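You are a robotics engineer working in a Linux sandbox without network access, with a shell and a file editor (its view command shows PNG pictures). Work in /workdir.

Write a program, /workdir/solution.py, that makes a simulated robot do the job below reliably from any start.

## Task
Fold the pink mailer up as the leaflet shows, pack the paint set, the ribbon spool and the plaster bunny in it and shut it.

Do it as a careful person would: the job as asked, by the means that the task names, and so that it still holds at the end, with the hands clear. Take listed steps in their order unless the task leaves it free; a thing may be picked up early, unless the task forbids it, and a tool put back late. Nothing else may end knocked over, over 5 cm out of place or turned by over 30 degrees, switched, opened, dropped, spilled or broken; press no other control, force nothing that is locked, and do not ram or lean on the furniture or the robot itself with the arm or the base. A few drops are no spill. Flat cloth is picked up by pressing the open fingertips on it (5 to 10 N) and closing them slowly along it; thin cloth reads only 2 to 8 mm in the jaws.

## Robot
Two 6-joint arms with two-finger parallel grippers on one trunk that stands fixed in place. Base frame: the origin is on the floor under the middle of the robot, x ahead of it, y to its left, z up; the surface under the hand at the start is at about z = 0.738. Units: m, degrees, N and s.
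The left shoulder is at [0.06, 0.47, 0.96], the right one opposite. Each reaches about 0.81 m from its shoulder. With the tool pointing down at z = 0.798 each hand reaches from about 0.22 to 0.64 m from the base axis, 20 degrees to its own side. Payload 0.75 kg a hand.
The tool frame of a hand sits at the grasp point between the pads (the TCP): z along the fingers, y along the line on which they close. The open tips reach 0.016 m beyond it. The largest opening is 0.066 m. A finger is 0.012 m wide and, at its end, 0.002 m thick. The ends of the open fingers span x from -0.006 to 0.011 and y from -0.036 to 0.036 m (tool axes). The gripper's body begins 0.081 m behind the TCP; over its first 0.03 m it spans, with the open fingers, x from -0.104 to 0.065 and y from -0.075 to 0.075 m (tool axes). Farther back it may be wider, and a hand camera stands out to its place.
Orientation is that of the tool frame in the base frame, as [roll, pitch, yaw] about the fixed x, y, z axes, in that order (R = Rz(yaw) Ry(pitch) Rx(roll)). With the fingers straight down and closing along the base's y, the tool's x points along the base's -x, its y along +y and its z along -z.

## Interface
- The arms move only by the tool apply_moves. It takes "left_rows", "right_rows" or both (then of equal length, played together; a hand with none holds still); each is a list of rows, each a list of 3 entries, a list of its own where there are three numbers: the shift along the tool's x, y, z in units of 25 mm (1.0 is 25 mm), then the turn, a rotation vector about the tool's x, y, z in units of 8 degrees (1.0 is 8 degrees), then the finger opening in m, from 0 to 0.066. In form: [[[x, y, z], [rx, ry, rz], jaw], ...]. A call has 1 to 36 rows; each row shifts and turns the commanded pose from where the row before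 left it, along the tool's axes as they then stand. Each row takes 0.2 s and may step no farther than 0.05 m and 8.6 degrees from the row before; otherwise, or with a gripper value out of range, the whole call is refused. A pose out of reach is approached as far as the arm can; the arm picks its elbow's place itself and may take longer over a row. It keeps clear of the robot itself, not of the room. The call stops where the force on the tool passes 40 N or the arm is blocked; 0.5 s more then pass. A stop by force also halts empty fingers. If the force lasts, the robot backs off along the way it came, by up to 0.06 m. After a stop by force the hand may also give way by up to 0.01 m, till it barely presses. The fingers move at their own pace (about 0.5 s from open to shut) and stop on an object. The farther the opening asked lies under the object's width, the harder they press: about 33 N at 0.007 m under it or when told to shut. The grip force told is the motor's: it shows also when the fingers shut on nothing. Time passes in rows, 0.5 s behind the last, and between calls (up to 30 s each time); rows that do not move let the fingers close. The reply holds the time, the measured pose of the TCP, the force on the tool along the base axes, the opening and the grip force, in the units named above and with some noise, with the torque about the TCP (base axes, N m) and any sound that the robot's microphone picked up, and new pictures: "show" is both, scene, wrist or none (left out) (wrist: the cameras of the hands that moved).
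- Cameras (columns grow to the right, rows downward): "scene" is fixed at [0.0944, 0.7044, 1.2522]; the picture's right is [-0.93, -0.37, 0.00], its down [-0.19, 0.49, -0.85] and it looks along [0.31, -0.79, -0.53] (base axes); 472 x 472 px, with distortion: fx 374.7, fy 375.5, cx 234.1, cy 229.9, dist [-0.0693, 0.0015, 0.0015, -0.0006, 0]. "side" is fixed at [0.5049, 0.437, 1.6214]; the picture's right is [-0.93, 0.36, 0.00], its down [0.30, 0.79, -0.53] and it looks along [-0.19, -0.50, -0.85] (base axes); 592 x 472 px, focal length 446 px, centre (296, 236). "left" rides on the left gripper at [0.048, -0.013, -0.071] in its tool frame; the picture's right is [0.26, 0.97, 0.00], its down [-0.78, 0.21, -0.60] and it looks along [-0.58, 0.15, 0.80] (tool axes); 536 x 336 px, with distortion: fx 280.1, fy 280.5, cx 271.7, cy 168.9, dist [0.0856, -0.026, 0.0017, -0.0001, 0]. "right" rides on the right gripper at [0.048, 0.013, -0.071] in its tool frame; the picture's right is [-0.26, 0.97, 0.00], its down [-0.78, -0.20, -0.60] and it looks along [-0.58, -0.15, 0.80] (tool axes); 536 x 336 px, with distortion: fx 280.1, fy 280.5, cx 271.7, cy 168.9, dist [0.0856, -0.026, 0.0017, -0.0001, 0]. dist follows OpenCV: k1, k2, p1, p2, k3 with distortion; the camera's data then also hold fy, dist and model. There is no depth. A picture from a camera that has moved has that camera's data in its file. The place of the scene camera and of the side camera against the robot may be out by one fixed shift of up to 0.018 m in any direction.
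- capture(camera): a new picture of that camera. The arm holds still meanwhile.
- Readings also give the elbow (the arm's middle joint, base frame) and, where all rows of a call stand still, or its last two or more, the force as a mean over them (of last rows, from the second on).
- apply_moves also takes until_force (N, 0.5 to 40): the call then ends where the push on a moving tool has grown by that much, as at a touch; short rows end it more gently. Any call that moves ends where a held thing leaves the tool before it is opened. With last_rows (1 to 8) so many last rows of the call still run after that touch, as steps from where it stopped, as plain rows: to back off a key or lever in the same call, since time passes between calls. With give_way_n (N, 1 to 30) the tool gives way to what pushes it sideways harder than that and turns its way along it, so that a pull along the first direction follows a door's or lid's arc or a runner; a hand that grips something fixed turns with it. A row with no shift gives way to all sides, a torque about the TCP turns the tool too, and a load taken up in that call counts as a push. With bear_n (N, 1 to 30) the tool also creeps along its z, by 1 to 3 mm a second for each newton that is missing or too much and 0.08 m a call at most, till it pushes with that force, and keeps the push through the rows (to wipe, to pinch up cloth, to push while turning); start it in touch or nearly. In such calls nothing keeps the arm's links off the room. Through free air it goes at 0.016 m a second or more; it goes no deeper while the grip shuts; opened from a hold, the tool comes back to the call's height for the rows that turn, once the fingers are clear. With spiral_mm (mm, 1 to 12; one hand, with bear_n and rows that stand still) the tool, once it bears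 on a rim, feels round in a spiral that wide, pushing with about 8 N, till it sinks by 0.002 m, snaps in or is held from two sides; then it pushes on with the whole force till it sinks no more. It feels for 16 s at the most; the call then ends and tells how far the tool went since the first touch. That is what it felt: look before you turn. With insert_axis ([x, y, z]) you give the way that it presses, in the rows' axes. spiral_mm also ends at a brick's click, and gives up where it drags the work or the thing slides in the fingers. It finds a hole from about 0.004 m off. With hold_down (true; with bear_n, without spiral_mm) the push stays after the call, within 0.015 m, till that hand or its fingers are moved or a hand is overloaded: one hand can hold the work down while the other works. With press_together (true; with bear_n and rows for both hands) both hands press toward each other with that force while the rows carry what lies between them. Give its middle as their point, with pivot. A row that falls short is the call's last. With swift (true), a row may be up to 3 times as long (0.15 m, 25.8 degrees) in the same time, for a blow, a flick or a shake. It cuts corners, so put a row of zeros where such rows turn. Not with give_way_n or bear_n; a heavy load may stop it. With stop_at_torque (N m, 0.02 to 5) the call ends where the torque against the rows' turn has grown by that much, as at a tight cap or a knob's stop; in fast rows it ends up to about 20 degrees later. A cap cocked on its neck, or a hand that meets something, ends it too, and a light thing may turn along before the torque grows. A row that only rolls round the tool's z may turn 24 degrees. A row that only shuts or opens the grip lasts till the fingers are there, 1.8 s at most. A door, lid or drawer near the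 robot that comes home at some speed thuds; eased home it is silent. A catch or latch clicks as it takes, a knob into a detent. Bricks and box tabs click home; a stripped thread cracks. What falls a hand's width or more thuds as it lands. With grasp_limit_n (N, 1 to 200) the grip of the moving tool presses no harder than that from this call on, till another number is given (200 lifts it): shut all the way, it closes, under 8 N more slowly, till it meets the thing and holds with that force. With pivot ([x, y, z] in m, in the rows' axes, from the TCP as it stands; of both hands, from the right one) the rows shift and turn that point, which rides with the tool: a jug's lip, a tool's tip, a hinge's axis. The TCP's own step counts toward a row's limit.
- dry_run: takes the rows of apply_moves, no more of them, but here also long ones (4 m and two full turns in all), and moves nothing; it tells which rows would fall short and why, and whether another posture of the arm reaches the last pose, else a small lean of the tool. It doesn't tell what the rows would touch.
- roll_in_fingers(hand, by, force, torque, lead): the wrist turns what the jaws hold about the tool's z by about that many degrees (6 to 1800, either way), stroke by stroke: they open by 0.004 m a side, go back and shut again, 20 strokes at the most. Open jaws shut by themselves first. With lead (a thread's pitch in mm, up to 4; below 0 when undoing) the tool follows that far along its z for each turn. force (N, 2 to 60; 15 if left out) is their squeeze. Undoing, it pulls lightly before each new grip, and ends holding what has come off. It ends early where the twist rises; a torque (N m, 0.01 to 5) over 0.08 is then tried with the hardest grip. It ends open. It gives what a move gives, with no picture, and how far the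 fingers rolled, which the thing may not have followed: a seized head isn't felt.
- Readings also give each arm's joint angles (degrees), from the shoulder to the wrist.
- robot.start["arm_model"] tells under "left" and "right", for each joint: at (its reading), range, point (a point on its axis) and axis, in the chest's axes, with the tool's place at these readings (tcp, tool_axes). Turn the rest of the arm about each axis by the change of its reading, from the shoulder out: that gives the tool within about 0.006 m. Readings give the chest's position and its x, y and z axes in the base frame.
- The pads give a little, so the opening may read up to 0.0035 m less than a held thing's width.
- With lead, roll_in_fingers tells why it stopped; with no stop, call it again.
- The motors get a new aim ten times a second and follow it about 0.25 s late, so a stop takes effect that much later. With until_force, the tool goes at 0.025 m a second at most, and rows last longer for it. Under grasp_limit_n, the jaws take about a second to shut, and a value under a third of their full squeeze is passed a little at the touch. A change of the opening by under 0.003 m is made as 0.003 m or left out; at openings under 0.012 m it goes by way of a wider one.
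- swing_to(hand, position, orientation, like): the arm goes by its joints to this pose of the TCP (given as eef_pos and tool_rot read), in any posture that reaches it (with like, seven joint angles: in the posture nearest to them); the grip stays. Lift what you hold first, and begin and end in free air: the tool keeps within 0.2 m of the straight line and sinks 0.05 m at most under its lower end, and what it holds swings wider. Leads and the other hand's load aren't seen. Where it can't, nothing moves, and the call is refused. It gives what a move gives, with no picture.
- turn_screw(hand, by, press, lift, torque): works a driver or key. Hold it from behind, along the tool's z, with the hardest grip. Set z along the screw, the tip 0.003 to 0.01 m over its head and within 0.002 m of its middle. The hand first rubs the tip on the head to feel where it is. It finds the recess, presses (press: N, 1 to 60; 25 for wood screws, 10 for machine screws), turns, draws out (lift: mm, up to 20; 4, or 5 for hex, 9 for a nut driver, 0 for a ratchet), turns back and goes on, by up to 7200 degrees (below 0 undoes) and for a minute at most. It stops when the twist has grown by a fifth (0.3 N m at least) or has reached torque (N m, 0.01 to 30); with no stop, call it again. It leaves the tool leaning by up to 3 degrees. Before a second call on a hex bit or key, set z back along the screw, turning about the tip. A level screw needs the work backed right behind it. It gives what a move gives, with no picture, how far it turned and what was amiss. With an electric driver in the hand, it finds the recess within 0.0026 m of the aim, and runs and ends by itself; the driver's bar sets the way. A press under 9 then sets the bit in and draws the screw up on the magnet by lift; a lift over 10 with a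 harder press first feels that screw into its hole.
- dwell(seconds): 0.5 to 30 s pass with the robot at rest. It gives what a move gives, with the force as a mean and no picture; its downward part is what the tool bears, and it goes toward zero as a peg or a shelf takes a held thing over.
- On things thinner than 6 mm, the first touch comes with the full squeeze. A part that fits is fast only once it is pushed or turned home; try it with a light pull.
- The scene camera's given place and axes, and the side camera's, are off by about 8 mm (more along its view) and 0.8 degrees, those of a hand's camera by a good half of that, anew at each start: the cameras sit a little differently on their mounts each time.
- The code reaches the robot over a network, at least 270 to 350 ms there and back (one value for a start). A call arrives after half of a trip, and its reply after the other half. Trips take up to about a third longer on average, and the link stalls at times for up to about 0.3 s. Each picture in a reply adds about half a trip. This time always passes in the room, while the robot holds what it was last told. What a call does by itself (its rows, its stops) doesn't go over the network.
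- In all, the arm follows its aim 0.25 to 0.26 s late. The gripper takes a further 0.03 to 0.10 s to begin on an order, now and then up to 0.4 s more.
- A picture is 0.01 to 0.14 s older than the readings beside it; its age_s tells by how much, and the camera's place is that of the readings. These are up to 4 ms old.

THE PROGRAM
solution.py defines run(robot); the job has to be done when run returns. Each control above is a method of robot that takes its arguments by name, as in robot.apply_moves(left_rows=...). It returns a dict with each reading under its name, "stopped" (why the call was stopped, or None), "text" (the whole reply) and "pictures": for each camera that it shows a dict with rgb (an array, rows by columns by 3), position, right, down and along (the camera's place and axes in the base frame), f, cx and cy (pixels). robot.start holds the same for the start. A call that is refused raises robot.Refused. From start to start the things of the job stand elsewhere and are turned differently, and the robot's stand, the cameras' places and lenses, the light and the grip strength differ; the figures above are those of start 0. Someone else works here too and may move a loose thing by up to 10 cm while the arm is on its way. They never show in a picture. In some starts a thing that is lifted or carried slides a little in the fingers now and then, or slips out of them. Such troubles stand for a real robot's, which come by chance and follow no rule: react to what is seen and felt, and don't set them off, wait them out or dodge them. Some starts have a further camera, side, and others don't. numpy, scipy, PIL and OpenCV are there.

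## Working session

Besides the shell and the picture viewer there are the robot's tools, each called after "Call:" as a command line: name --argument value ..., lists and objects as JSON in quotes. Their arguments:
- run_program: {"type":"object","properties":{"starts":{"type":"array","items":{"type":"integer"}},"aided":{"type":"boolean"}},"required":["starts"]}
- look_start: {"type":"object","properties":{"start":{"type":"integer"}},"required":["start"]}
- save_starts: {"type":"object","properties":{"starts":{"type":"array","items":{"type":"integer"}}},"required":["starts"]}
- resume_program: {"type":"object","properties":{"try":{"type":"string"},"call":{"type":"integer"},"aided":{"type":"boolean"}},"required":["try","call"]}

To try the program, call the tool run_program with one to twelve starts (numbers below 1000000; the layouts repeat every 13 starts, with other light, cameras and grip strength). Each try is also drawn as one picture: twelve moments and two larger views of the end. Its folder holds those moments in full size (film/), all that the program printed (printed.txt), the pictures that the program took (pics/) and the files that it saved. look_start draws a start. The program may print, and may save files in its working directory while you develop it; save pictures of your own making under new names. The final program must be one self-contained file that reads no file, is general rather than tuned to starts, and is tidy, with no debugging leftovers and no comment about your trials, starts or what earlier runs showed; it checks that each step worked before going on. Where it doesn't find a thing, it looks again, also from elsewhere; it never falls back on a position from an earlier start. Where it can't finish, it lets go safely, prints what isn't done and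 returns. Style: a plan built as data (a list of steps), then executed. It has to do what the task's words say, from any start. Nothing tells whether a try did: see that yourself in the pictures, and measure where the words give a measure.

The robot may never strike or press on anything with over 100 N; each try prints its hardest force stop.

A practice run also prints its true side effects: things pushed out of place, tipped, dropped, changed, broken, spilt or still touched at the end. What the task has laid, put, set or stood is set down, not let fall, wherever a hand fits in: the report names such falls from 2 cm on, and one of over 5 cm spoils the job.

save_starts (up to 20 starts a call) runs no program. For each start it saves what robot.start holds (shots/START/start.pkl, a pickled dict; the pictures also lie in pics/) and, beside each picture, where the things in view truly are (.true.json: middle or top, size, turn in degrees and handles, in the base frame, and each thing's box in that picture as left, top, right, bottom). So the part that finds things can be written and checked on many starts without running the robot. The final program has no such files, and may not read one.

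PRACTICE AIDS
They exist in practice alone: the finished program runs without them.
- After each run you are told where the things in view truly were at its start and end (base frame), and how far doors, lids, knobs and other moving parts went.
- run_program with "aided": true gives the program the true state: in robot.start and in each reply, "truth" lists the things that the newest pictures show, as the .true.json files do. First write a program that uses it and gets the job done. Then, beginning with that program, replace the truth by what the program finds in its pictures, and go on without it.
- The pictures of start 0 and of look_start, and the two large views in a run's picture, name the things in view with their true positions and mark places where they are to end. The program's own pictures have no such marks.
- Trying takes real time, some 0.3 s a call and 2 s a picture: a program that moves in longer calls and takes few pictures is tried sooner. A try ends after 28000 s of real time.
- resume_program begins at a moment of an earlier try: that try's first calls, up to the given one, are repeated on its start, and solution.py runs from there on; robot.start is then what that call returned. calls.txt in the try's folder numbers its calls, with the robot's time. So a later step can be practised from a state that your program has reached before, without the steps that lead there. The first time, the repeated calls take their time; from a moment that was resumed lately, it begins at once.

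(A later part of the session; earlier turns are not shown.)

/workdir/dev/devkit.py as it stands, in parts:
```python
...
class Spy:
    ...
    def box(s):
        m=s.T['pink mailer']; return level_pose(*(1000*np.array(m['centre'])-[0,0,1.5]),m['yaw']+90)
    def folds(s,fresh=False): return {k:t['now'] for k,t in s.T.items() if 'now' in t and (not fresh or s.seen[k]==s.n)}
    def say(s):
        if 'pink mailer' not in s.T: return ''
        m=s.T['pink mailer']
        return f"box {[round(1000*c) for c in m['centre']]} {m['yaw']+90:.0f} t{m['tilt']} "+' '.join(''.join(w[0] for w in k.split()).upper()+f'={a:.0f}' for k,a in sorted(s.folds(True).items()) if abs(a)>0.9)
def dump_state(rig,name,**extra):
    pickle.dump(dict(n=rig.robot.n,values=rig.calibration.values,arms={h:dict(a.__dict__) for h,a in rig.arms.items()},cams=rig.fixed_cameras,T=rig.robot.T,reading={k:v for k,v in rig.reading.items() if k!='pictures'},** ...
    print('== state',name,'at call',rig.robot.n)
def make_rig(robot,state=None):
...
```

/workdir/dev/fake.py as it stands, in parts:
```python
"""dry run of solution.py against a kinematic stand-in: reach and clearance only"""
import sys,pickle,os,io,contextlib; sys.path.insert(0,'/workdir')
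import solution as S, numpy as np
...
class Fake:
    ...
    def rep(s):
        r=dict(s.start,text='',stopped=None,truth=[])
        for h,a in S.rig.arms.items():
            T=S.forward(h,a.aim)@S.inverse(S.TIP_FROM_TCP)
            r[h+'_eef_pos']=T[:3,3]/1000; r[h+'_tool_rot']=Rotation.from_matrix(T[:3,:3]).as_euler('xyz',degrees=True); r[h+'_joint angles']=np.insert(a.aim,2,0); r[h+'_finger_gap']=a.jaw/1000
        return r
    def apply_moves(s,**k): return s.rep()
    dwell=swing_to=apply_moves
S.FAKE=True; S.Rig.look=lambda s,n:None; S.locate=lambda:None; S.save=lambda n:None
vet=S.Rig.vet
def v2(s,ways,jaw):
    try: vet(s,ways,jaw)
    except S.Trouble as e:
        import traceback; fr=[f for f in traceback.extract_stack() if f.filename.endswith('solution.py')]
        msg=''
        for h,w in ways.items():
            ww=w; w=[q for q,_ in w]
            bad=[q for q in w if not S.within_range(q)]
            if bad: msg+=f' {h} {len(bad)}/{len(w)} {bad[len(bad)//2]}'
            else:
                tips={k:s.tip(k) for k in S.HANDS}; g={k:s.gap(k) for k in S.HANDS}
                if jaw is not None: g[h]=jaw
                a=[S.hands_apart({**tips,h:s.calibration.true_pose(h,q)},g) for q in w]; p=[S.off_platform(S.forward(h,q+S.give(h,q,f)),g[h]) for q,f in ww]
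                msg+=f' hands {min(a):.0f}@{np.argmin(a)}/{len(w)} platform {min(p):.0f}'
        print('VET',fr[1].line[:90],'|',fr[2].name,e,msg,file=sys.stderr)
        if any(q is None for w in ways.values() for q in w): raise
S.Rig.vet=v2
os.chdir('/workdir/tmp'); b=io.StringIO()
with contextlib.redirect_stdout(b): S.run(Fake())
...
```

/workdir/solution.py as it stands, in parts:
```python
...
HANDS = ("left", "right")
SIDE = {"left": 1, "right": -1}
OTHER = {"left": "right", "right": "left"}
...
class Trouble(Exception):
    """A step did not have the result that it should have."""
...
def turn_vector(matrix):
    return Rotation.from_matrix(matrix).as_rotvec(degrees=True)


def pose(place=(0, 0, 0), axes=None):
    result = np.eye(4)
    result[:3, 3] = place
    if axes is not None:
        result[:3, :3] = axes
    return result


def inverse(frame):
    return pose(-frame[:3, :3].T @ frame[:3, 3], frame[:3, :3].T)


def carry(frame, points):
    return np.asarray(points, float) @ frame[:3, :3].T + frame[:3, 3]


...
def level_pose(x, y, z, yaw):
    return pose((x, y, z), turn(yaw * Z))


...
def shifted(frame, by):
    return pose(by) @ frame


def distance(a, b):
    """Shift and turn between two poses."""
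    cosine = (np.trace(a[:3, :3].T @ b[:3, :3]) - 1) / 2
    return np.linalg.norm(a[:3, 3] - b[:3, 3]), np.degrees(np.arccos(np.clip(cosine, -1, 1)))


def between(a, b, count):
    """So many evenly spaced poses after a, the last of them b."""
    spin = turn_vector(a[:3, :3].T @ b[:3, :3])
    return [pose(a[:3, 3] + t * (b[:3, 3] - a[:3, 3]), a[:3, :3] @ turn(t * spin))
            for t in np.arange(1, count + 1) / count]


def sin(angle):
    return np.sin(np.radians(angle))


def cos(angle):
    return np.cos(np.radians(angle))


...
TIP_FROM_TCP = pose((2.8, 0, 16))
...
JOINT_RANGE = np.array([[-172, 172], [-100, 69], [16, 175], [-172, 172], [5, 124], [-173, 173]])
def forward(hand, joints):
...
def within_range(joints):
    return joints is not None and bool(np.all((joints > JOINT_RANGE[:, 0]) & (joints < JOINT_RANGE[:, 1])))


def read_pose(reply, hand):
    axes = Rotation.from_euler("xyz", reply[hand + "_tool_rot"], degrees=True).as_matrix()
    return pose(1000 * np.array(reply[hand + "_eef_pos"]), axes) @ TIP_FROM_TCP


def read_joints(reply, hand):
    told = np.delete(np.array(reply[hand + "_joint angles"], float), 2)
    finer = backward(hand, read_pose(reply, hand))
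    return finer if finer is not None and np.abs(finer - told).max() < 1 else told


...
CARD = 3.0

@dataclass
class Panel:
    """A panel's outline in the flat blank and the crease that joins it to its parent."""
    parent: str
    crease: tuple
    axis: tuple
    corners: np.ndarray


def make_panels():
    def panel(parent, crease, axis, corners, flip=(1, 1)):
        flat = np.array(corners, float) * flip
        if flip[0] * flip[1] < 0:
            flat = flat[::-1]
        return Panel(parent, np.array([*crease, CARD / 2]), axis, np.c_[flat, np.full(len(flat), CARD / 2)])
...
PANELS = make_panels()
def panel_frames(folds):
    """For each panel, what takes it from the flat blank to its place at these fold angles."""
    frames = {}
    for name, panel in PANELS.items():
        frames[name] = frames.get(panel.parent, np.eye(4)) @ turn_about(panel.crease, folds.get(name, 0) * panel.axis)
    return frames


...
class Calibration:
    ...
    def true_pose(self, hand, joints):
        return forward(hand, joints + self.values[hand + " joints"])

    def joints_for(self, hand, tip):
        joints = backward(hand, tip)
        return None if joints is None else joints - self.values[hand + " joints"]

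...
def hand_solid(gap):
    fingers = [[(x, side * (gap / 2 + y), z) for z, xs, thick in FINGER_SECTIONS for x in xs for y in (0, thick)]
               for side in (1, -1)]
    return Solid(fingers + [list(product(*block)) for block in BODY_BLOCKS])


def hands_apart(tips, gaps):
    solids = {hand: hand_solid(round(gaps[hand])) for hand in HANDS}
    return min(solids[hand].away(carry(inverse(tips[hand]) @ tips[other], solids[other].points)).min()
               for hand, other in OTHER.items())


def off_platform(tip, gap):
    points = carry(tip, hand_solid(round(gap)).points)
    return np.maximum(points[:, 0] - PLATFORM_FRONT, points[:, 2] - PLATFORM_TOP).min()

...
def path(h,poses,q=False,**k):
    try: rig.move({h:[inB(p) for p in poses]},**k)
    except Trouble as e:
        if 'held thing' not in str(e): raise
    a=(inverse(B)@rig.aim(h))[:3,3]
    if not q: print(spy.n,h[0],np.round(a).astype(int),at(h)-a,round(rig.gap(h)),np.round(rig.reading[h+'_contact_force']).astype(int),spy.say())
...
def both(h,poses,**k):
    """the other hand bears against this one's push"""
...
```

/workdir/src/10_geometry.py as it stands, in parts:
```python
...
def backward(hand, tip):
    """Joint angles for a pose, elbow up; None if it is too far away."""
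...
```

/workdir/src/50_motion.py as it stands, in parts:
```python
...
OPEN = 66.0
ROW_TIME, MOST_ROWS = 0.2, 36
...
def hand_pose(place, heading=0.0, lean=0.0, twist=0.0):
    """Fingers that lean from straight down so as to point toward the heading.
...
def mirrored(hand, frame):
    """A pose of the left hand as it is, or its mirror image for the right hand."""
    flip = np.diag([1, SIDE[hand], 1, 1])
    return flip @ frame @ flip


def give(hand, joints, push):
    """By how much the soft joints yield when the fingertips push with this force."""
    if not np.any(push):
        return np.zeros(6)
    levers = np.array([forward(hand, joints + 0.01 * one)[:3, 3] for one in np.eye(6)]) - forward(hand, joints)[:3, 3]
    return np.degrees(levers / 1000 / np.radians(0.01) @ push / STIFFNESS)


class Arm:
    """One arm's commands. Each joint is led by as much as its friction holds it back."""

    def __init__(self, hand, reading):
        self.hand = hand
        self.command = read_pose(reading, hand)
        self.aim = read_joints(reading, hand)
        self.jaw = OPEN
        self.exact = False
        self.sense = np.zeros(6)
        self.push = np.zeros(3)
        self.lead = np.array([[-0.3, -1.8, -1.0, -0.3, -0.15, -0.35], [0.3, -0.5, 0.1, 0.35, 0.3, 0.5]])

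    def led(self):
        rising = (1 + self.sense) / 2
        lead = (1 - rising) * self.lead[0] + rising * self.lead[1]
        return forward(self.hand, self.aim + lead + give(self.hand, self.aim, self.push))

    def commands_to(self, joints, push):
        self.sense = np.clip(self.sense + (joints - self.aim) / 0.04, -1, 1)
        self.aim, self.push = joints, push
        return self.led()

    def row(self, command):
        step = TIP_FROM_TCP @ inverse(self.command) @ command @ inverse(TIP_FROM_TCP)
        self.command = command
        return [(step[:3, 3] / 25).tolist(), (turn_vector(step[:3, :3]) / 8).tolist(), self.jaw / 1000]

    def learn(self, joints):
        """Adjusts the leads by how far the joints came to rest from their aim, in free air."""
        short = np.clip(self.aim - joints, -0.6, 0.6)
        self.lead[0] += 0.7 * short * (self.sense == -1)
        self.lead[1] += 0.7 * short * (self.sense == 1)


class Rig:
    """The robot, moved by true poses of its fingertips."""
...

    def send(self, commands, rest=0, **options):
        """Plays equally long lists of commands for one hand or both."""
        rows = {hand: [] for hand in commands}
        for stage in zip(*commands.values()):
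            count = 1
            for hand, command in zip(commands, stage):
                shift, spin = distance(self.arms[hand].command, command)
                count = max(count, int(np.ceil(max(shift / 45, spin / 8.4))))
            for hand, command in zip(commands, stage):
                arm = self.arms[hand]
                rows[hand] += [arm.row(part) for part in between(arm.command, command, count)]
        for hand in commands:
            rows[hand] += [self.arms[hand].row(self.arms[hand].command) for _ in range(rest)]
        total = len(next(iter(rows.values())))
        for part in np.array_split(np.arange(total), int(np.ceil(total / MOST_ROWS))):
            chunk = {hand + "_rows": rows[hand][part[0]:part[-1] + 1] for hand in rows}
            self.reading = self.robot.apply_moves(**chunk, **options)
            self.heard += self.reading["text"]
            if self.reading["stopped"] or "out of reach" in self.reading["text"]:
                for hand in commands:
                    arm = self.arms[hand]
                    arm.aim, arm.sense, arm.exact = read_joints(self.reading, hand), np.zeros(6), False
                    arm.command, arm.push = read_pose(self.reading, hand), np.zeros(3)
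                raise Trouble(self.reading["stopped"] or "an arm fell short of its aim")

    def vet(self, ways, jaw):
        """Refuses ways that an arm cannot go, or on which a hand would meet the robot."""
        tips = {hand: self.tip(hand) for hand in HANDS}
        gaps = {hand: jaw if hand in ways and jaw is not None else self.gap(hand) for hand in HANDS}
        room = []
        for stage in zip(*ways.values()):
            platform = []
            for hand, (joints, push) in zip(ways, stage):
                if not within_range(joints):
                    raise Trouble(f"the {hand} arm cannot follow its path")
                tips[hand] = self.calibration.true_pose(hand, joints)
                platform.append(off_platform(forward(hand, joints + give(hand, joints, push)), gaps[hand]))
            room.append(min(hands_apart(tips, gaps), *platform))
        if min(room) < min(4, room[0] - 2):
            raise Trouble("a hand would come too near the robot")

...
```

```bash
cd /workdir
cp dev/exp.py dev/exp_back2.py
python3 - <<'E'
s=open('src/50_motion.py').read()
a=s.index("    def send(self"); 
s=s[:a]+'''    def send(self, commands, rest=0, **options):
        """Plays equally long lists of commands and openings for one hand or both."""
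        rows = {hand: [] for hand in commands}
        for stage in zip(*commands.values()):
            count = 1
            for hand, (command, _) in zip(commands, stage):
                shift, spin = distance(self.arms[hand].command, command)
                count = max(count, int(np.ceil(max(shift / 45, spin / 8.4))))
            for hand, (command, jaw) in zip(commands, stage):
                arm = self.arms[hand]
                rows[hand] += [arm.row(part, jaw) for part in between(arm.command, command, count)]
        for hand in commands:
            rows[hand] += [self.arms[hand].row(*commands[hand][-1]) for _ in range(rest)]
        total = len(next(iter(rows.values())))
        for part in np.array_split(np.arange(total), int(np.ceil(total / MOST_ROWS))):
            chunk = {hand + "_rows": rows[hand][part[0]:part[-1] + 1] for hand in rows}
            self.reading = self.robot.apply_moves(**chunk, **options)
            self.heard += self.reading["text"]
            if self.reading["stopped"] or "out of reach" in self.reading["text"]:
                for hand in commands:
                    self.arms[hand].restart(self.reading)
                raise Trouble(self.reading["stopped"] or "an arm fell short of its aim")

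    def vet(self, ways):
        """Refuses ways that an arm cannot go, or on which a hand would meet the robot."""
        tips = {hand: self.tip(hand) for hand in HANDS}
        gaps = {hand: self.gap(hand) for hand in HANDS}
        room = []
        for stage in zip(*ways.values()):
            platform = []
            for hand, aim in zip(ways, stage):
                joints = self.calibration.joints_for(hand, aim.pose)
                if not within_range(joints):
                    raise Trouble(f"the {hand} arm cannot follow its path")
                tips[hand], gaps[hand] = aim.pose, aim.jaw
                platform.append(off_platform(forward(hand, joints + give(hand, joints, aim.push)), aim.jaw))
            room.append(min(hands_apart(tips, gaps), *platform))
        if min(room) < min(4, room[0] - 2):
            raise Trouble("a hand would come too near the robot")

    def move(self, paths, speed=120.0, rest=0, **options):
        """Takes the hands through their lists of aims, in step with each other."""
        ways = {hand: [Aim(self.aim(hand), self.arms[hand].jaw, self.arms[hand].push)] for hand in paths}
        for stage in zip(*paths.values()):
            count = 1
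            for hand, goal in zip(paths, stage):
                last = ways[hand][-1]
                shift, spin = distance(last.pose, goal.pose)
                strain = np.abs(give(hand, self.arms[hand].aim, goal.push - last.push)).max()
                count = max(count, int(np.ceil(max(shift / (speed * ROW_TIME), spin / 7, strain))))
            for hand, goal in zip(paths, stage):
                ways[hand] += ways[hand][-1].toward(goal, count)
        ways = {hand: way[1:] for hand, way in ways.items()}
        self.vet(ways)
        self.send({hand: [self.arms[hand].lead_to(self.calibration.joints_for(hand, aim.pose), aim) for aim in way]
                   for hand, way in ways.items()}, rest, **options)

    def travel(self, hand, goal, over, jaw=None):
        """Takes a hand up to that height, across and down to the goal."""
        ends = [shifted(end, max(0, over - end[2, 3]) * Z) for end in (self.aim(hand), goal)]
        first, last = (self.calibration.joints_for(hand, end) for end in ends)
        if first is None or last is None:
            raise Trouble(f"the {hand} arm cannot follow its path")
        across = []
        for share in np.linspace(0, 1, 2 + int(np.abs(last - first).max() / 15)):
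            turned = self.calibration.true_pose(hand, first + share * (last - first))
            across.append(pose(((1 - share) * ends[0] + share * ends[1])[:3, 3], turned[:3, :3]))
        self.move({hand: [Aim(across[0])] + [Aim(tip, jaw) for tip in across[1:] + [goal]]}, speed=200)

    def settle(self, hand, tolerance=1.5, tries=3):
        """Brings a hand that is in free air onto its aim."""
        arm = self.arms[hand]
        for attempt in range(tries + 1):
            joints = read_joints(self.reading, hand)
            arm.learn(joints)
            if distance(self.tip(hand), self.aim(hand))[0] <= tolerance or attempt == tries:
                return
            off = np.abs(arm.aim - joints) > 0.12
            arm.sense[off] = np.sign(arm.aim - joints)[off]
            self.send({hand: [(arm.led(), arm.jaw)]}, rest=1)
'''
s=s.replace('''    def commands_to(self, joints, push):
        self.sense = np.clip(self.sense + (joints - self.aim) / 0.04, -1, 1)
        self.aim, self.push = joints, push
        return self.led()

    def row(self, command):
        step = TIP_FROM_TCP @ inverse(self.command) @ command @ inverse(TIP_FROM_TCP)
        self.command = command
        return [(step[:3, 3] / 25).tolist(), (turn_vector(step[:3, :3]) / 8).tolist(), self.jaw / 1000]
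''','''    def lead_to(self, joints, aim):
        self.sense = np.clip(self.sense + (joints - self.aim) / 0.04, -1, 1)
        self.aim, self.push = joints, aim.push
        return self.led(), aim.jaw

    def row(self, command, jaw):
        step = TIP_FROM_TCP @ inverse(self.command) @ command @ inverse(TIP_FROM_TCP)
        self.command, self.jaw = command, jaw
        return [(step[:3, 3] / 25).tolist(), (turn_vector(step[:3, :3]) / 8).tolist(), float(jaw) / 1000]

    def restart(self, reading):
        """After a stop the robot goes on from about where the arm has got to."""
        self.aim, self.command = read_joints(reading, self.hand), read_pose(reading, self.hand)
        self.sense, self.push, self.exact = np.zeros(6), np.zeros(3), False
''')
s=s.replace('''        self.command = read_pose(reading, hand)
        self.aim = read_joints(reading, hand)
        self.jaw = OPEN
        self.exact = False
        self.sense = np.zeros(6)
        self.push = np.zeros(3)
''','''        self.jaw = OPEN
        self.restart(reading)
''')
s=s.replace('''class Arm:''','''@dataclass
class Aim:
    """Where the fingertips are to be, how far open (None: as they are) and how they are to push."""
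    pose: np.ndarray
    jaw: float = None
    push: np.ndarray = field(default_factory=lambda: np.zeros(3))

    def toward(self, goal, count):
        jaws = np.linspace(self.jaw, self.jaw if goal.jaw is None else goal.jaw, count + 1)[1:]
        pushes = np.linspace(self.push, goal.push, count + 1)[1:]
        return [Aim(*parts) for parts in zip(between(self.pose, goal.pose, count), jaws, pushes)]


class Arm:''')
open('src/50_motion.py','w').write(s)
E
cat > src/60_bench.py <<'E'


# ---------------------------------------------------------------- working on the mailer

PARK = hand_pose((330, 330, 930), -90, 10, 120)
HOOK_LEAN, HOOK_JAW = 7, 54


def toward(heading, rise=0):
    return np.array([cos(heading) * cos(rise), sin(heading) * cos(rise), sin(rise)])


def pad_pose(place, heading, lean, twist, gap):
    """A hand whose rear finger, seen along the heading, ends at this place."""
    tip = hand_pose(place, heading, lean, twist)
    return tip @ pose((0, np.sign(tip[:3, 1] @ toward(heading)) * gap / 2, 0))


def lowest(tip, gap):
    return carry(tip, list(product((-5, 5), (-gap / 2 - 1.5, gap / 2 + 1.5), [0])))[:, 2].min()


def backed(tip, by):
    return tip @ pose(-by * Z)


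class Hand:
    """One hand, moved in the mailer's frame. The right hand sees that frame mirrored, so that
    v is positive on each hand's own side and one stroke serves for both."""

    def __init__(self, job, name):
        self.job, self.rig, self.name = job, job.rig, name
        self.flip = np.array([1, SIDE[name], 1])

    @property
    def other(self):
        return self.job.hands[OTHER[self.name]]

    @property
    def tip(self):
        return mirrored(self.name, inverse(self.job.frame) @ self.rig.tip(self.name))

    @property
    def aim(self):
        return mirrored(self.name, inverse(self.job.frame) @ self.rig.aim(self.name))

    @property
    def gap(self):
        return self.rig.gap(self.name)

    def in_room(self, aim):
        aim = aim if isinstance(aim, Aim) else Aim(aim)
        frame = self.job.frame
        return Aim(frame @ mirrored(self.name, aim.pose), aim.jaw, frame[:3, :3] @ (self.flip * aim.push))

    def follow(self, *aims, speed=60, rest=0, **options):
        """Goes through the aims; if the other hand holds the card down, it bears against the pushes."""
        paths = {self.name: [self.in_room(aim) for aim in aims]}
        holder = self.other.name
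        held = self.rig.arms[holder].push
        if held[2] < -10 and (any(aim.push[:2].any() for aim in paths[self.name]) or held[:2].any()):
            paths[holder] = [Aim(self.rig.aim(holder), push=np.r_[-0.6 * aim.push[:2], held[2]])
                             for aim in paths[self.name]]
        self.rig.move(paths, speed, rest, **options)

    def travel(self, goal, over=40, jaw=None):
        self.rig.travel(self.name, self.in_room(goal).pose, self.job.frame[2, 3] + over, jaw)

    def settle(self):
        self.rig.settle(self.name)

    def park(self, over=120):
        self.rig.travel(self.name, mirrored(self.name, PARK), self.job.frame[2, 3] + over, OPEN)

    def grip(self, jaw):
        self.follow(Aim(self.aim, jaw), rest=2)

    def pinch(self, what):
        self.grip(0)
        if not 1.0 < self.gap < 12:
            raise Trouble(f"the fingers missed {what}")

    def hold_down(self, place, stance, force=20, jaw=OPEN, over=40):
        """Presses the card onto the table with the fingertips."""
        tip = hand_pose((*place, 0), *stance)
        tip = shifted(tip, (CARD - lowest(tip, jaw)) * Z)
        self.travel(backed(tip, over), over, jaw)
        self.follow(backed(tip, 20), shifted(tip, 6 * Z), speed=90)
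        self.settle()
        self.follow(tip, Aim(tip, push=-force * Z), speed=20)

    def let_up(self, by=20):
        self.follow(self.tip, shifted(self.tip, 8 * Z), shifted(backed(self.tip, by), 8 * Z), speed=100)

    def hook(self, edge, heading, twist, length, force, top=45):
        """Raises a flat panel by pushing a fingertip against its edge and lifting it by friction."""
        edge, inward = np.array([*edge, 0.0]), toward(heading)
        crease = edge + length * inward + 0.7 * Z

        def pad(place, gap=HOOK_JAW):
            return pad_pose(place, heading, HOOK_LEAN, twist, gap)

        self.travel(pad(edge - 3.5 * inward + 30 * Z, OPEN), jaw=OPEN)
        self.follow(pad(edge - 3.5 * inward + 7 * Z, OPEN), speed=50)
        self.settle()
        for _ in range(5):
            height = lowest(self.tip, OPEN)
            if height < 0.9:
                break
            self.follow(shifted(self.aim, -max(0.7, 0.8 * (height - 0.2)) * Z), speed=20)
        self.follow(Aim(self.aim, HOOK_JAW), rest=1)
        self.follow(Aim(shifted(self.aim, -2.5 * inward - 0.5 * Z), push=force * inward - Z))
        self.follow(*[Aim(pad(crease - length * toward(heading, -angle)),
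                          push=force * toward(heading, min(8, angle / 4) - angle))
                      for angle in np.linspace(1, top, 8)], speed=40, rest=5)
        slipped = distance(self.tip, self.aim)[0] > 1.5 * force
        self.follow(pad(crease - length * toward(heading, -top)), pad(edge - 8 * inward + length * sin(top) * Z))
        if slipped:
            raise Trouble("the fingertip slipped off the card's edge")
E
cat > src/70_folding.py <<'E'


# ---------------------------------------------------------------- folding

FLAT_PLACE, WORK_PLACE = (288, 108, 26), (370, 30, 0)


def raise_back_wall(job):
    """The tuck flap is the handle by which the lid and the back wall come off the table."""
    left, right = job.left, job.right
    right.hold_down((160, 48), (-34, 45, 146))
    job.locate()
    left.hook((304.5, 0), 180, 90, 62, 8)

    def pad(angle, depth=18):
        place = (242.4 + 62 * cos(angle), 30, 62 * sin(angle) - depth)
        return pad_pose(place, 180, HOOK_LEAN * (64 - angle) / 44, 90, HOOK_JAW)

    def grasp(wall, lid, flap, reach):
        """The hand that pinches the card so far beyond the flap's crease; the angles are from the table."""
        place = (59, 30, 1.5) + 69 * toward(0, wall) + 114.4 * toward(0, lid) + reach * toward(0, flap)
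        return hand_pose(place, 180, 90 - flap, 90)

    left.follow(shifted(pad(20), 9 * X + 30 * Z), shifted(pad(20), 9 * X + Z))
    left.follow(*[Aim(pad(angle), push=-1.5 * X) for angle in (20, 35, 50, 64)], speed=40)
    left.follow(Aim(grasp(0, 0, 90, 41), 0), rest=2)
    right.let_up()
    right.hold_down((-12, 62), (-62, 24, 118))
    job.save("flap")
    left.follow(*[Aim(grasp(wall, wall, flap, 41), push=2.5 * toward(0, wall))
                  for wall, flap in ((10, 90), (30, 85), (50, 75), (70, 65), (88, 60))], speed=80, rest=12)
    job.expect(back_wall=85)
    left.follow(grasp(75, 75, 60, 41), grasp(60, 60, 60, 41), speed=80)
    left.grip(30)
    left.follow(grasp(60, 60, 60, -28))
    left.pinch("the lid")

    def bend(wall, press):
        lid = 90 + (wall - 90) * 0.6
        return Aim(grasp(wall, lid, lid, -28), push=3 * toward(0, wall + 90) - press * toward(0, wall))

    job.expect(back_wall=93)
    left.follow(grasp(75, 75, 75, -28), bend(90, 2), bend(93, 18))
    right.let_up()
    right.travel(hand_pose((-30, 190, 60), -62, 24, 118))
    right.park()
    job.save("lid")
    for wall, press in ((100, 16), (110, 11), (120, 8), (135, 5), (148, 3)):
        left.follow(bend(wall, press))
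    job.wait(6)
    left.follow(*[bend(wall, 0).pose for wall in (135, 120, 105)], grasp(90, 90, 90, -28))
    job.locate()
    goal = level_pose(*WORK_PLACE[:2], job.frame[2, 3], WORK_PLACE[2])
    held = left.tip
    job.frame = goal
    left.follow(shifted(held, 2 * Z))
    left.grip(50)
    job.locate()
    left.follow(shifted(left.aim, 40 * Y + 30 * Z), shifted(left.aim, 140 * Y + 60 * Z), speed=120)
    job.expect(back_wall=88)
    job.wait(3)
E
cat > dev/exphead.py <<'E'
FAKE=False
class DevJob:
    def __init__(s,rig,st):
        s.rig=rig; s.spy=rig.robot; s.frame=st.get('B',rig.calibration.blank); s.OFF=st.get('OFF',s.frame@inverse(s.spy.box()))
        s.folds=st.get('folds',{}); s.hands={h:Hand(s,h) for h in HANDS}; s.left,s.right=s.hands.values()
    def locate(s):
        if FAKE: return
        z=s.frame[2,3]; s.frame=s.OFF@s.spy.box(); s.frame[2,3]=z
    def save(s,name):
        if not FAKE: dump_state(s.rig,name,B=s.frame,OFF=s.OFF,folds=s.folds)
    def expect(s,d={},**k): s.folds.update(d); s.folds.update({a.replace('_',' '):b for a,b in k.items()})
    def wait(s,t): s.rig.reading=s.spy.dwell(seconds=t); print('  wait',t,s.spy.say())
_follow=Hand.follow
def follow(s,*a,**k):
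    _follow(s,*a,**k); import sys
    f=sys._getframe(1)
    if f.f_code.co_name in('hold_down','let_up') and k.get('speed')!=20 or f.f_code.co_name=='hook' and k.get('speed') in(20,50): return
    A=s.aim[:3,3]; print(s.job.spy.n,s.name[0],f.f_code.co_name[:5],*np.round(A).astype(int),'e',*np.round(s.tip[:3,3]-A).astype(int),'g',round(s.gap,1),s.job.spy.say())
Hand.follow=follow
def run(robot):
    global rig,spy,job
    st=pickle.load(open('/workdir/runs/'+STATE,'rb')); rig=make_rig(robot,st); spy=rig.robot; job=DevJob(rig,st)
    try: body(job)
    except Exception: print(traceback.format_exc()[-400:])
    pickle.dump(spy.log,open('log.pkl','wb')); print('\n'*3000)
E
python3 - <<'E'
s=open('dev/devkit.py').read()
a=s.index("        return f\"box"); b=s.index("def dump_state")
s=s[:a]+'''        now={'@':f"{round(1000*m['centre'][0])},{round(1000*m['centre'][1])},{m['yaw']+90:.0f}",'t':str(m['tilt']),**{''.join(w[0] for w in k.split()).upper():str(round(a)) for k,a in sorted(s.folds().items())}}
        old=s.__dict__.get('said',{}); s.said=now
        return ' '.join(k+v for k,v in now.items() if old.get(k,'0')!=v)
'''+s[b:]
open('dev/devkit.py','w').write(s)
s=open('dev/fake.py').read()
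a=s.index("S.FAKE=True"); b=s.index("S.Rig.vet=v2")
s=s[:a]+'''S.FAKE=True; S.Rig.look=lambda s,n:None
from design import clr
vet=S.Rig.vet
def v2(s,ways):
    import traceback; fr=[f for f in traceback.extract_stack() if f.filename.endswith('solution.py')]
    tips={k:s.tip(k) for k in S.HANDS}; g={k:s.gap(k) for k in S.HANDS}; worst={}; n=len(next(iter(ways.values()))); stop=False
    def note(k,v,i,lim):
        if v<lim and v<worst.get(k,(1e9,))[0]: worst[k]=(v,i)
    for i,stage in enumerate(zip(*ways.values())):
        for h,a in zip(ways,stage):
            q=s.calibration.joints_for(h,a.pose); tips[h],g[h]=a.pose,a.jaw
            if q is None: note(h[0]+':FAR',0,i,1); stop=True; continue
            m=np.minimum(q-S.JOINT_RANGE[:,0],S.JOINT_RANGE[:,1]-q); note(f'{h[0]}:J{m.argmin()+1}',m.min(),i,2); note(h[0]+':q3',q[2],i,42)
            note(h[0]+':platform',S.off_platform(S.forward(h,q+S.give(h,q,a.push)),a.jaw),i,10)
        note('hands',S.hands_apart(tips,g),i,14)
        for h in S.HANDS:
            for k,v in clr(S.inverse(S.job.frame)@tips[h],g[h],S.job.folds).items(): note(h[0]+':'+k,v,i,5)
    if worst: print('VET',fr[2].line[:48],'|',' '.join(f'{k}={v:.0f}@{i}' for k,(v,i) in worst.items()),f'/{n}',file=sys.stderr)
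    if stop: raise S.Trouble('far')
'''+s[b:]
s=s.replace("sys.path.insert(0,'/workdir')","sys.path[:0]=['/workdir','/workdir/dev']")
open('dev/fake.py','w').write(s)
E
cat > dev/design.py <<'E'
import sys; sys.path.insert(0,'/workdir')
import solution as S, numpy as np, cv2
PTS={}
for n,p in S.PANELS.items():
    c=p.corners; e=[a+(b-a)*t for a,b in zip(c,np.roll(c,-1,0)) for t in np.linspace(0,1,int(np.linalg.norm(b-a)/5)+2)]
    g=[(x,y,1.5) for x in np.arange(c[:,0].min(),c[:,0].max(),10) for y in np.arange(c[:,1].min(),c[:,1].max(),10) if cv2.pointPolygonTest(c[:,:2].astype(np.float32),(float(x),float(y)),False)>0]
    PTS[n]=np.array(e+g)
PARTS=['f','f','rail','D405','cam','wrist']
def ab(n): return ''.join(w[0] for w in n.split()).upper()
def clr(T,gap,folds):
    """clearance of a hand (mailer frame) from each raised panel"""
    sol=S.hand_solid(round(gap)); out={}; I=S.inverse(T)
    for n,F in S.panel_frames(folds).items():
        P=S.carry(F,PTS[n])
        if P[:,2].max()<5: continue
        P=S.carry(I,P); d=[(P@h.equations[:,:3].T+h.equations[:,3]).max(-1).min()-1.5 for h in sol.hulls]
        out[ab(n)+'.'+PARTS[int(np.argmin(d))]]=min(d)
    P=S.carry(T,sol.points[sol.points[:,2]<-20]); out['table']=P[:,2].min()
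    return out
E
cat > mk <<'E'
#!/bin/bash
cd /workdir; cat src/[1-7]* dev/devkit.py dev/exphead.py dev/exp.py > solution.py; python3 dev/fake.py
E
cat > dev/exp.py <<'E'
STATE='018_start9/state_drag.pkl'
def body(job):
    job.right.let_up()
    raise_back_wall(job); job.save('back')
E
./mk
```

```text
calls 24 
ody(job)
         ~~~~^^^^^
  File "/workdir/solution.py", line 958, in body
    raise_back_wall(job); job.save('back')
    ~~~~~~~~~~~~~~~^^^^^
  File "/workdir/solution.py", line 864, in raise_back_wall
    left.pinch("the lid")
    ~~~~~~~~~~^^^^^^^^^^^
  File "/workdir/solution.py", line 790, in pinch
    raise Trouble(f"the fingers missed {what}")
solution.Trouble: the fingers missed the lid
```

```bash
cd /workdir && sed -i "s|=a.jaw/1000|=max(a.jaw,2)/1000|" dev/fake.py && ./mk
```

```text
calls 39 okVET left.follow(grasp(75, 75, 75, -28), bend(90, 2), | r:RLW.rail=4@0 l:TF.cam=-1@6 l:L.f=-7@8 l:TF.f=-14@7 /11
VET right.let_up() | l:L.f=-4@0 l:TF.f=-5@0 r:RLW.rail=4@0 /6
VET right.travel(hand_pose((-30, 190, 60), -62, 24,  | l:L.f=-3@0 l:TF.f=-4@0 r:RLW.rail=5@0 /6
VET right.park() | l:L.f=-3@0 l:TF.f=-4@0 /11
VET left.follow(bend(wall, press)) | l:L.f=-8@0 l:TF.f=-9@1 /2
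VET left.follow(bend(wall, press)) | l:TF.cam=3@0 /2
VET left.follow(*[bend(wall, 0).pose for wall in (13 | l:TF.cam=3@8 l:L.f=-4@11 l:TF.f=-14@11 /12
VET left.follow(shifted(held, 2 * Z)) | l:TF.f=-14@8 l:L.f=-6@9 /12
VET left.grip(50) | l:TF.cam=-1@0 /1
```

Call:
resume_program --try "018_start9" --call 52 --aided true

```text
start 9: the program ran to its end; ended at 212 s after 45 calls; force stops 0; side effects: none; picture: runs/023_start9/film.png
truly, at the start (base frame, m): pink mailer middle [0.335, -0.019, 0.742], turned -77.0 degrees; paint set middle [0.558, -0.388, 0.757], turned -171.0 degrees; pink mailer inside top [0.339, -0.018, 0.744], turned -77.0 degrees; ribbon spool middle [0.55, -0.318, 0.756], turned -174.0 degrees; plaster bunny middle [0.566, -0.468, 0.776], turned -84.0 degrees; pink mailer back wall middle [0.426, 0.001, 0.742], turned to -0.0 degrees (shut 90.0, open 0.0); pink mailer left outer wall middle [0.307, 0.106, 0.742], turned to -0.0 degrees (shut 90.0, open 0.0); pink mailer left back ear middle [0.4, 0.114, 0.742], turned to 0.0 degrees (shut 90.0, open 0.0); pink mailer front wall middle [0.244, -0.04, 0.742], turned to 0.0 degrees (shut 90.0, open 0.0); pink mailer left wall top middle [0.299, 0.143, 0.742], turned to 0.0 degrees (shut 90.0, open 0.0); pink mailer left front ear middle [0.22, 0.074, 0.742], turned to -0.0 degrees (shut 90.0, open 0.0); pink mailer right outer wall middle [0.363, -0.144, 0.742], turned to -0.0 degrees (shut 90.0, open 0.0); pink mailer right back ear middle [0.45, -0.113, 0.742], turned to 0.0 degrees (shut 90.0, open 0.0); pink mailer lid middle [0.516, 0.021, 0.742], turned to -0.0 degrees (shut 90.0, open 0.0); pink mailer left inner wall middle [0.291, 0.179, 0.742], turned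 to 0.0 degrees (shut 90.0, open 0.0); pink mailer right front ear middle [0.27, -0.153, 0.742], turned to -0.0 degrees (shut 90.0, open 0.0)
truly, at the end (base frame, m): pink mailer middle [0.362, 0.033, 0.742], turned -88.0 degrees; paint set middle [0.558, -0.388, 0.757], turned -171.0 degrees; pink mailer inside top [0.366, 0.033, 0.744], turned -88.0 degrees; ribbon spool middle [0.55, -0.318, 0.756], turned -174.0 degrees; plaster bunny middle [0.566, -0.468, 0.776], turned -84.0 degrees; pink mailer left lid wing middle [0.443, 0.143, 0.867], turned to 0.0 degrees (shut 90.0, open 0.0); pink mailer tuck flap middle [0.464, 0.036, 0.953], turned to -2.3 degrees (shut 90.0, open 0.0); pink mailer lid middle [0.446, 0.036, 0.866], turned to 1.3 degrees (shut 90.0, open 0.0); pink mailer left back ear middle [0.425, 0.151, 0.775], turned to -1.1 degrees (shut 90.0, open 0.0); pink mailer left wall top middle [0.357, 0.199, 0.743], turned to 0.0 degrees (shut 90.0, open 0.0); pink mailer left outer wall middle [0.358, 0.161, 0.743], turned to 0.0 degrees (shut 90.0, open 0.0); pink mailer left inner wall middle [0.356, 0.236, 0.743], turned to -0.0 degrees (shut 90.0, open 0.0); pink mailer back wall middle [0.428, 0.035, 0.776], turned to 77.9 degrees (shut 90.0, open 0.0); pink mailer right inner wall middle [0.369, -0.17, 0.743], turned to 0.0 degrees (shut 90.0, open 0.0); pink mailer right lid wing middle [0.45, -0.072, 0.867], turned to 0.1 degrees (shut 90.0, open 0.0); pink mailer right wall top middle [0.368, -0.133, 0.743], turned to -0.0 degrees (shut 90.0, open 0.0)
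truly, parts that move: pink mailer back wall turns from 90 (shut) to 0 (open) degrees: -0 at the start, -0 to 137.9 on the way, 77.9 at the end; pink mailer left outer wall turns from 90 (shut) to 0 (open) degrees: -0 at the start, -0 to 0.1 on the way, 0 at the end; pink mailer left back ear turns from 90 (shut) to 0 (open) degrees: 0 at the start, -4.8 to 0 on the way, -1.1 at the end; pink mailer front wall turns from 90 (shut) to 0 (open) degrees: 0 at the start, 0 to 0.1 on the way, 0 at the end; pink mailer left wall top turns from 90 (shut) to 0 (open) degrees: 0 at the start, 0 to 0 on the way, 0 at the end; pink mailer left front ear turns from 90 (shut) to 0 (open) degrees: -0 at the start, -0 to -0 on the way, 0 at the end; pink mailer right outer wall turns from 90 (shut) to 0 (open) degrees: -0 at the start, -0 to 0.1 on the way, 0 at the end; pink mailer right back ear turns from 90 (shut) to 0 (open) degrees: 0 at the start, -4.8 to 0.1 on the way, -1.1 at the end
```

```bash
cd /workdir && ./out
```

```text
/workdir/runs/023_start9/
59 r hold_ 160 48 7 e -2 0 0 g 65.6 @283,105,24
66 l hook 275 0 7 e 1 2 -2 g 54.4 @283,104,25 TF1
67 l hook 278 0 6 e -2 3 -2 g 56.0 TF0
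68 l hook 260 0 48 e -2 2 1 g 55.4 TF46
69 l hook 286 0 47 e -2 -1 -1 g 54.1 TF21
70 l raise 283 30 7 e -1 -2 1 g 54.1 
71 l raise 243 30 38 e -3 -3 1 g 54.4 @283,102,25 TF64
72 l raise 242 30 43 e -2 -3 3 g 2.2 @283,102,26 TF88
77 r hold_ -12 62 5 e -1 -1 0 g 65.9 @282,104,25
== state flap at call 77
78 l raise 86 30 220 e 1 -5 3 g 2.2 @279,104,26 BW81 L7 TF-25
79 l raise 171 30 196 e 0 -1 -1 g 1.9 BW56 L4 TF0
80 l grip 171 30 196 e 1 -1 -1 g 30.1 BW52 L3 TF1
81 l raise 137 30 136 e 2 -1 1 g 30.1 L2
82 l grip 137 30 136 e 1 -1 2 g 2.2 BW56 L3
83 l raise 53 30 157 e -7 -5 6 g 2.2 BW90 L4
== state lid at call 86
87 l raise 38 30 155 e -2 -3 7 g 1.9 @274,106,24 BW91 L6
88 l raise 17 30 151 e 1 -3 9 g 1.9 @273,106,24 BW97
89 l raise -2 30 143 e -3 -4 10 g 2.2 BW106 L5
90 l raise -29 30 127 e -5 -4 5 g 2.9 @284,110,24 BW128 L-4 TF-2
91 l raise -49 30 109 e 1 -4 5 g 3.5 @290,115,25 BW137 LBE-2 L-3 RBE-2 TF-4
  wait 6 BW138 LBE-5 L-4 RBE-5
93 l raise 59 30 157 e 0 -2 5 g 1.9 @282,111,23 BW89 LBE-1 L1 RBE-1
94 l raise 57 23 164 e -3 -2 -2 g 1.9 @362,32,1 BW87 L3
95 l grip 57 23 164 e -3 -1 -2 g 49.9 BW82 L1 TF-3
96 l raise 65 164 224 e 0 -2 3 g 49.9 @362,33,2 BW78 TF-2
  wait 3 
== state back at call 97
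```

```bash
cd /workdir && cat > dev/exp.py <<'E'
STATE='023_start9/state_lid.pkl'
def force(h):
    a=rig.arms[h]; q=read_joints(rig.reading,h); d=backward(h,a.command)-q
    r=(1+a.sense)/2; d=d-((1-r)*a.lead[0]+r*a.lead[1]); G=np.array([give(h,q,e) for e in job.frame[:3,:3].T]).T
    w=1/np.array([.1,.25,.2,.15,.1,1]); return np.linalg.lstsq(G*w[:,None],d*w,rcond=None)[0]
def body(job):
    left=job.left
    def grasp(wall, lid, flap, reach):
        place = (59, 30, 1.5) + 69 * toward(0, wall) + 114.4 * toward(0, lid) + reach * toward(0, flap)
        return hand_pose(place, 180, 90 - flap, 90)
    def bend(wall, press):
        return Aim(grasp(wall, 90, 90, -26), push=5.5 * toward(0, wall + 90) - press * toward(0, wall))
    job.locate()
    for wall, press in ((100, 18), (115, 12), (135, 6), (153, 3)):
        left.follow(bend(wall, press)); print(force('left'))
    job.wait(6); print(force('left'))
    left.follow(*[bend(wall, 0).pose for wall in (135, 120, 105, 90)])
    left.grip(60); job.wait(3); left.grip(0)
    left.follow(grasp(90,60,60,-26),grasp(90,30,30,-26)); job.wait(6); left.follow(grasp(90,70,70,-26)); left.grip(66); job.wait(3)
E
./mk 2>&1 | grep -v VET
```

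```text
calls 14 ok
```

Call:
resume_program --try "023_start9" --call 86 --aided true

```text
start 9: the program ran to its end; ended at 224 s after 14 calls; force stops 0; side effects: kit box flap is still touched; picture: runs/024_start9/film.png
truly, at the start (base frame, m): pink mailer middle [0.335, -0.019, 0.742], turned -77.0 degrees; paint set middle [0.558, -0.388, 0.757], turned -171.0 degrees; pink mailer inside top [0.339, -0.018, 0.744], turned -77.0 degrees; ribbon spool middle [0.55, -0.318, 0.756], turned -174.0 degrees; plaster bunny middle [0.566, -0.468, 0.776], turned -84.0 degrees; pink mailer back wall middle [0.426, 0.001, 0.742], turned to -0.0 degrees (shut 90.0, open 0.0); pink mailer left outer wall middle [0.307, 0.106, 0.742], turned to -0.0 degrees (shut 90.0, open 0.0); pink mailer left back ear middle [0.4, 0.114, 0.742], turned to 0.0 degrees (shut 90.0, open 0.0); pink mailer front wall middle [0.244, -0.04, 0.742], turned to 0.0 degrees (shut 90.0, open 0.0); pink mailer left wall top middle [0.299, 0.143, 0.742], turned to 0.0 degrees (shut 90.0, open 0.0); pink mailer left front ear middle [0.22, 0.074, 0.742], turned to -0.0 degrees (shut 90.0, open 0.0); pink mailer right outer wall middle [0.363, -0.144, 0.742], turned to -0.0 degrees (shut 90.0, open 0.0); pink mailer right back ear middle [0.45, -0.113, 0.742], turned to 0.0 degrees (shut 90.0, open 0.0); pink mailer lid middle [0.516, 0.021, 0.742], turned to -0.0 degrees (shut 90.0, open 0.0); pink mailer left inner wall middle [0.291, 0.179, 0.742], turned to 0.0 degrees (shut 90.0, open 0.0); pink mailer right front ear middle [0.27, -0.153, 0.742], turned to -0.0 degrees (shut 90.0, open 0.0)
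truly, at the end (base frame, m): pink mailer middle [0.27, 0.111, 0.742], turned -65.0 degrees; paint set middle [0.558, -0.388, 0.757], turned -171.0 degrees; pink mailer inside top [0.273, 0.112, 0.744], turned -65.0 degrees; ribbon spool middle [0.55, -0.318, 0.756], turned -174.0 degrees; plaster bunny middle [0.566, -0.468, 0.776], turned -84.0 degrees; pink mailer tuck flap middle [0.399, 0.17, 0.936], turned to 0.1 degrees (shut 90.0, open 0.0); pink mailer lid middle [0.357, 0.151, 0.86], turned to -25.5 degrees (shut 90.0, open 0.0); pink mailer left lid wing middle [0.312, 0.249, 0.86], turned to 0.0 degrees (shut 90.0, open 0.0); pink mailer right lid wing middle [0.402, 0.053, 0.86], turned to 0.1 degrees (shut 90.0, open 0.0); pink mailer back wall middle [0.327, 0.137, 0.777], turned to 84.2 degrees (shut 90.0, open 0.0); pink mailer left back ear middle [0.283, 0.244, 0.775], turned to -12.1 degrees (shut 90.0, open 0.0); pink mailer right back ear middle [0.38, 0.034, 0.775], turned to -11.5 degrees (shut 90.0, open 0.0); pink mailer left outer wall middle [0.216, 0.227, 0.743], turned to 0.0 degrees (shut 90.0, open 0.0); pink mailer right outer wall middle [0.323, -0.006, 0.743], turned to 0.2 degrees (shut 90.0, open 0.0); pink mailer left wall top middle [0.201, 0.261, 0.743], turned to -0.0 degrees (shut 90.0, open 0.0); pink mailer front wall middle [0.185, 0.072, 0.743], turned to 0.2 degrees (shut 90.0, open 0.0)
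truly, parts that move: pink mailer back wall turns from 90 (shut) to 0 (open) degrees: -0 at the start, -0 to 148.7 on the way, 84.2 at the end; pink mailer left outer wall turns from 90 (shut) to 0 (open) degrees: -0 at the start, -0 to 0.1 on the way, 0 at the end; pink mailer left back ear turns from 90 (shut) to 0 (open) degrees: 0 at the start, -29.1 to 0 on the way, -12.1 at the end; pink mailer front wall turns from 90 (shut) to 0 (open) degrees: 0 at the start, 0 to 0.2 on the way, 0.2 at the end; pink mailer left wall top turns from 90 (shut) to 0 (open) degrees: 0 at the start, 0 to 0 on the way, -0 at the end; pink mailer left front ear turns from 90 (shut) to 0 (open) degrees: -0 at the start, -0 to -0 on the way, 0 at the end; pink mailer right outer wall turns from 90 (shut) to 0 (open) degrees: -0 at the start, -0 to 0.5 on the way, 0.2 at the end; pink mailer right back ear turns from 90 (shut) to 0 (open) degrees: 0 at the start, -29.1 to 0.1 on the way, -11.5 at the end
```

```bash
cd /workdir && ./out
```

```text
/workdir/runs/024_start9/
87 l body 47 30 158 e -7 -5 4 g 2.2 @272,107,24 BW95 L-1 TF1
[ -0.8   2.1 -20.7]
88 l body 30 30 152 e 1 -4 9 g 2.6 @271,108,24 BW100 L-4 TF0
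[  0.2   0.  -21.4]
89 l body 10 30 139 e -6 -4 4 g 1.9 BW134 L-44 TF-1
[  1.6   0.8 -11.8]
90 l body -2 30 121 e -1 -4 16 g 2.2 BW141 LBE-5 L-49 RBE-5
[  1.1  -4.2 -26.4]
  wait 6 BW149 LBE-29 L-58 RBE-29
[  1.3  -0.9 -15.6]
92 l body 59 30 159 e -3 -1 0 g 1.9 @291,121,24 BW110 LBE-12 L-21 RBE-12
93 l grip 59 30 159 e -3 -2 0 g 59.8 BW103 L-22
  wait 3 
95 l grip 59 30 159 e -3 -2 0 g 1.9 @289,119,25 BW108 L-19 TF0
96 l body 136 30 115 e 0 -1 -2 g 1.9 @246,103,24 t3 BW71 L-37
  wait 6 @247,103,24 t2 BW70
98 l body 89 30 154 e -2 -2 4 g 1.9 @269,110,25 t0 BW89 L-20
99 l grip 89 30 154 e -2 -1 4 g 65.9 @270,111,25 BW84 L-26
  wait 3 
```

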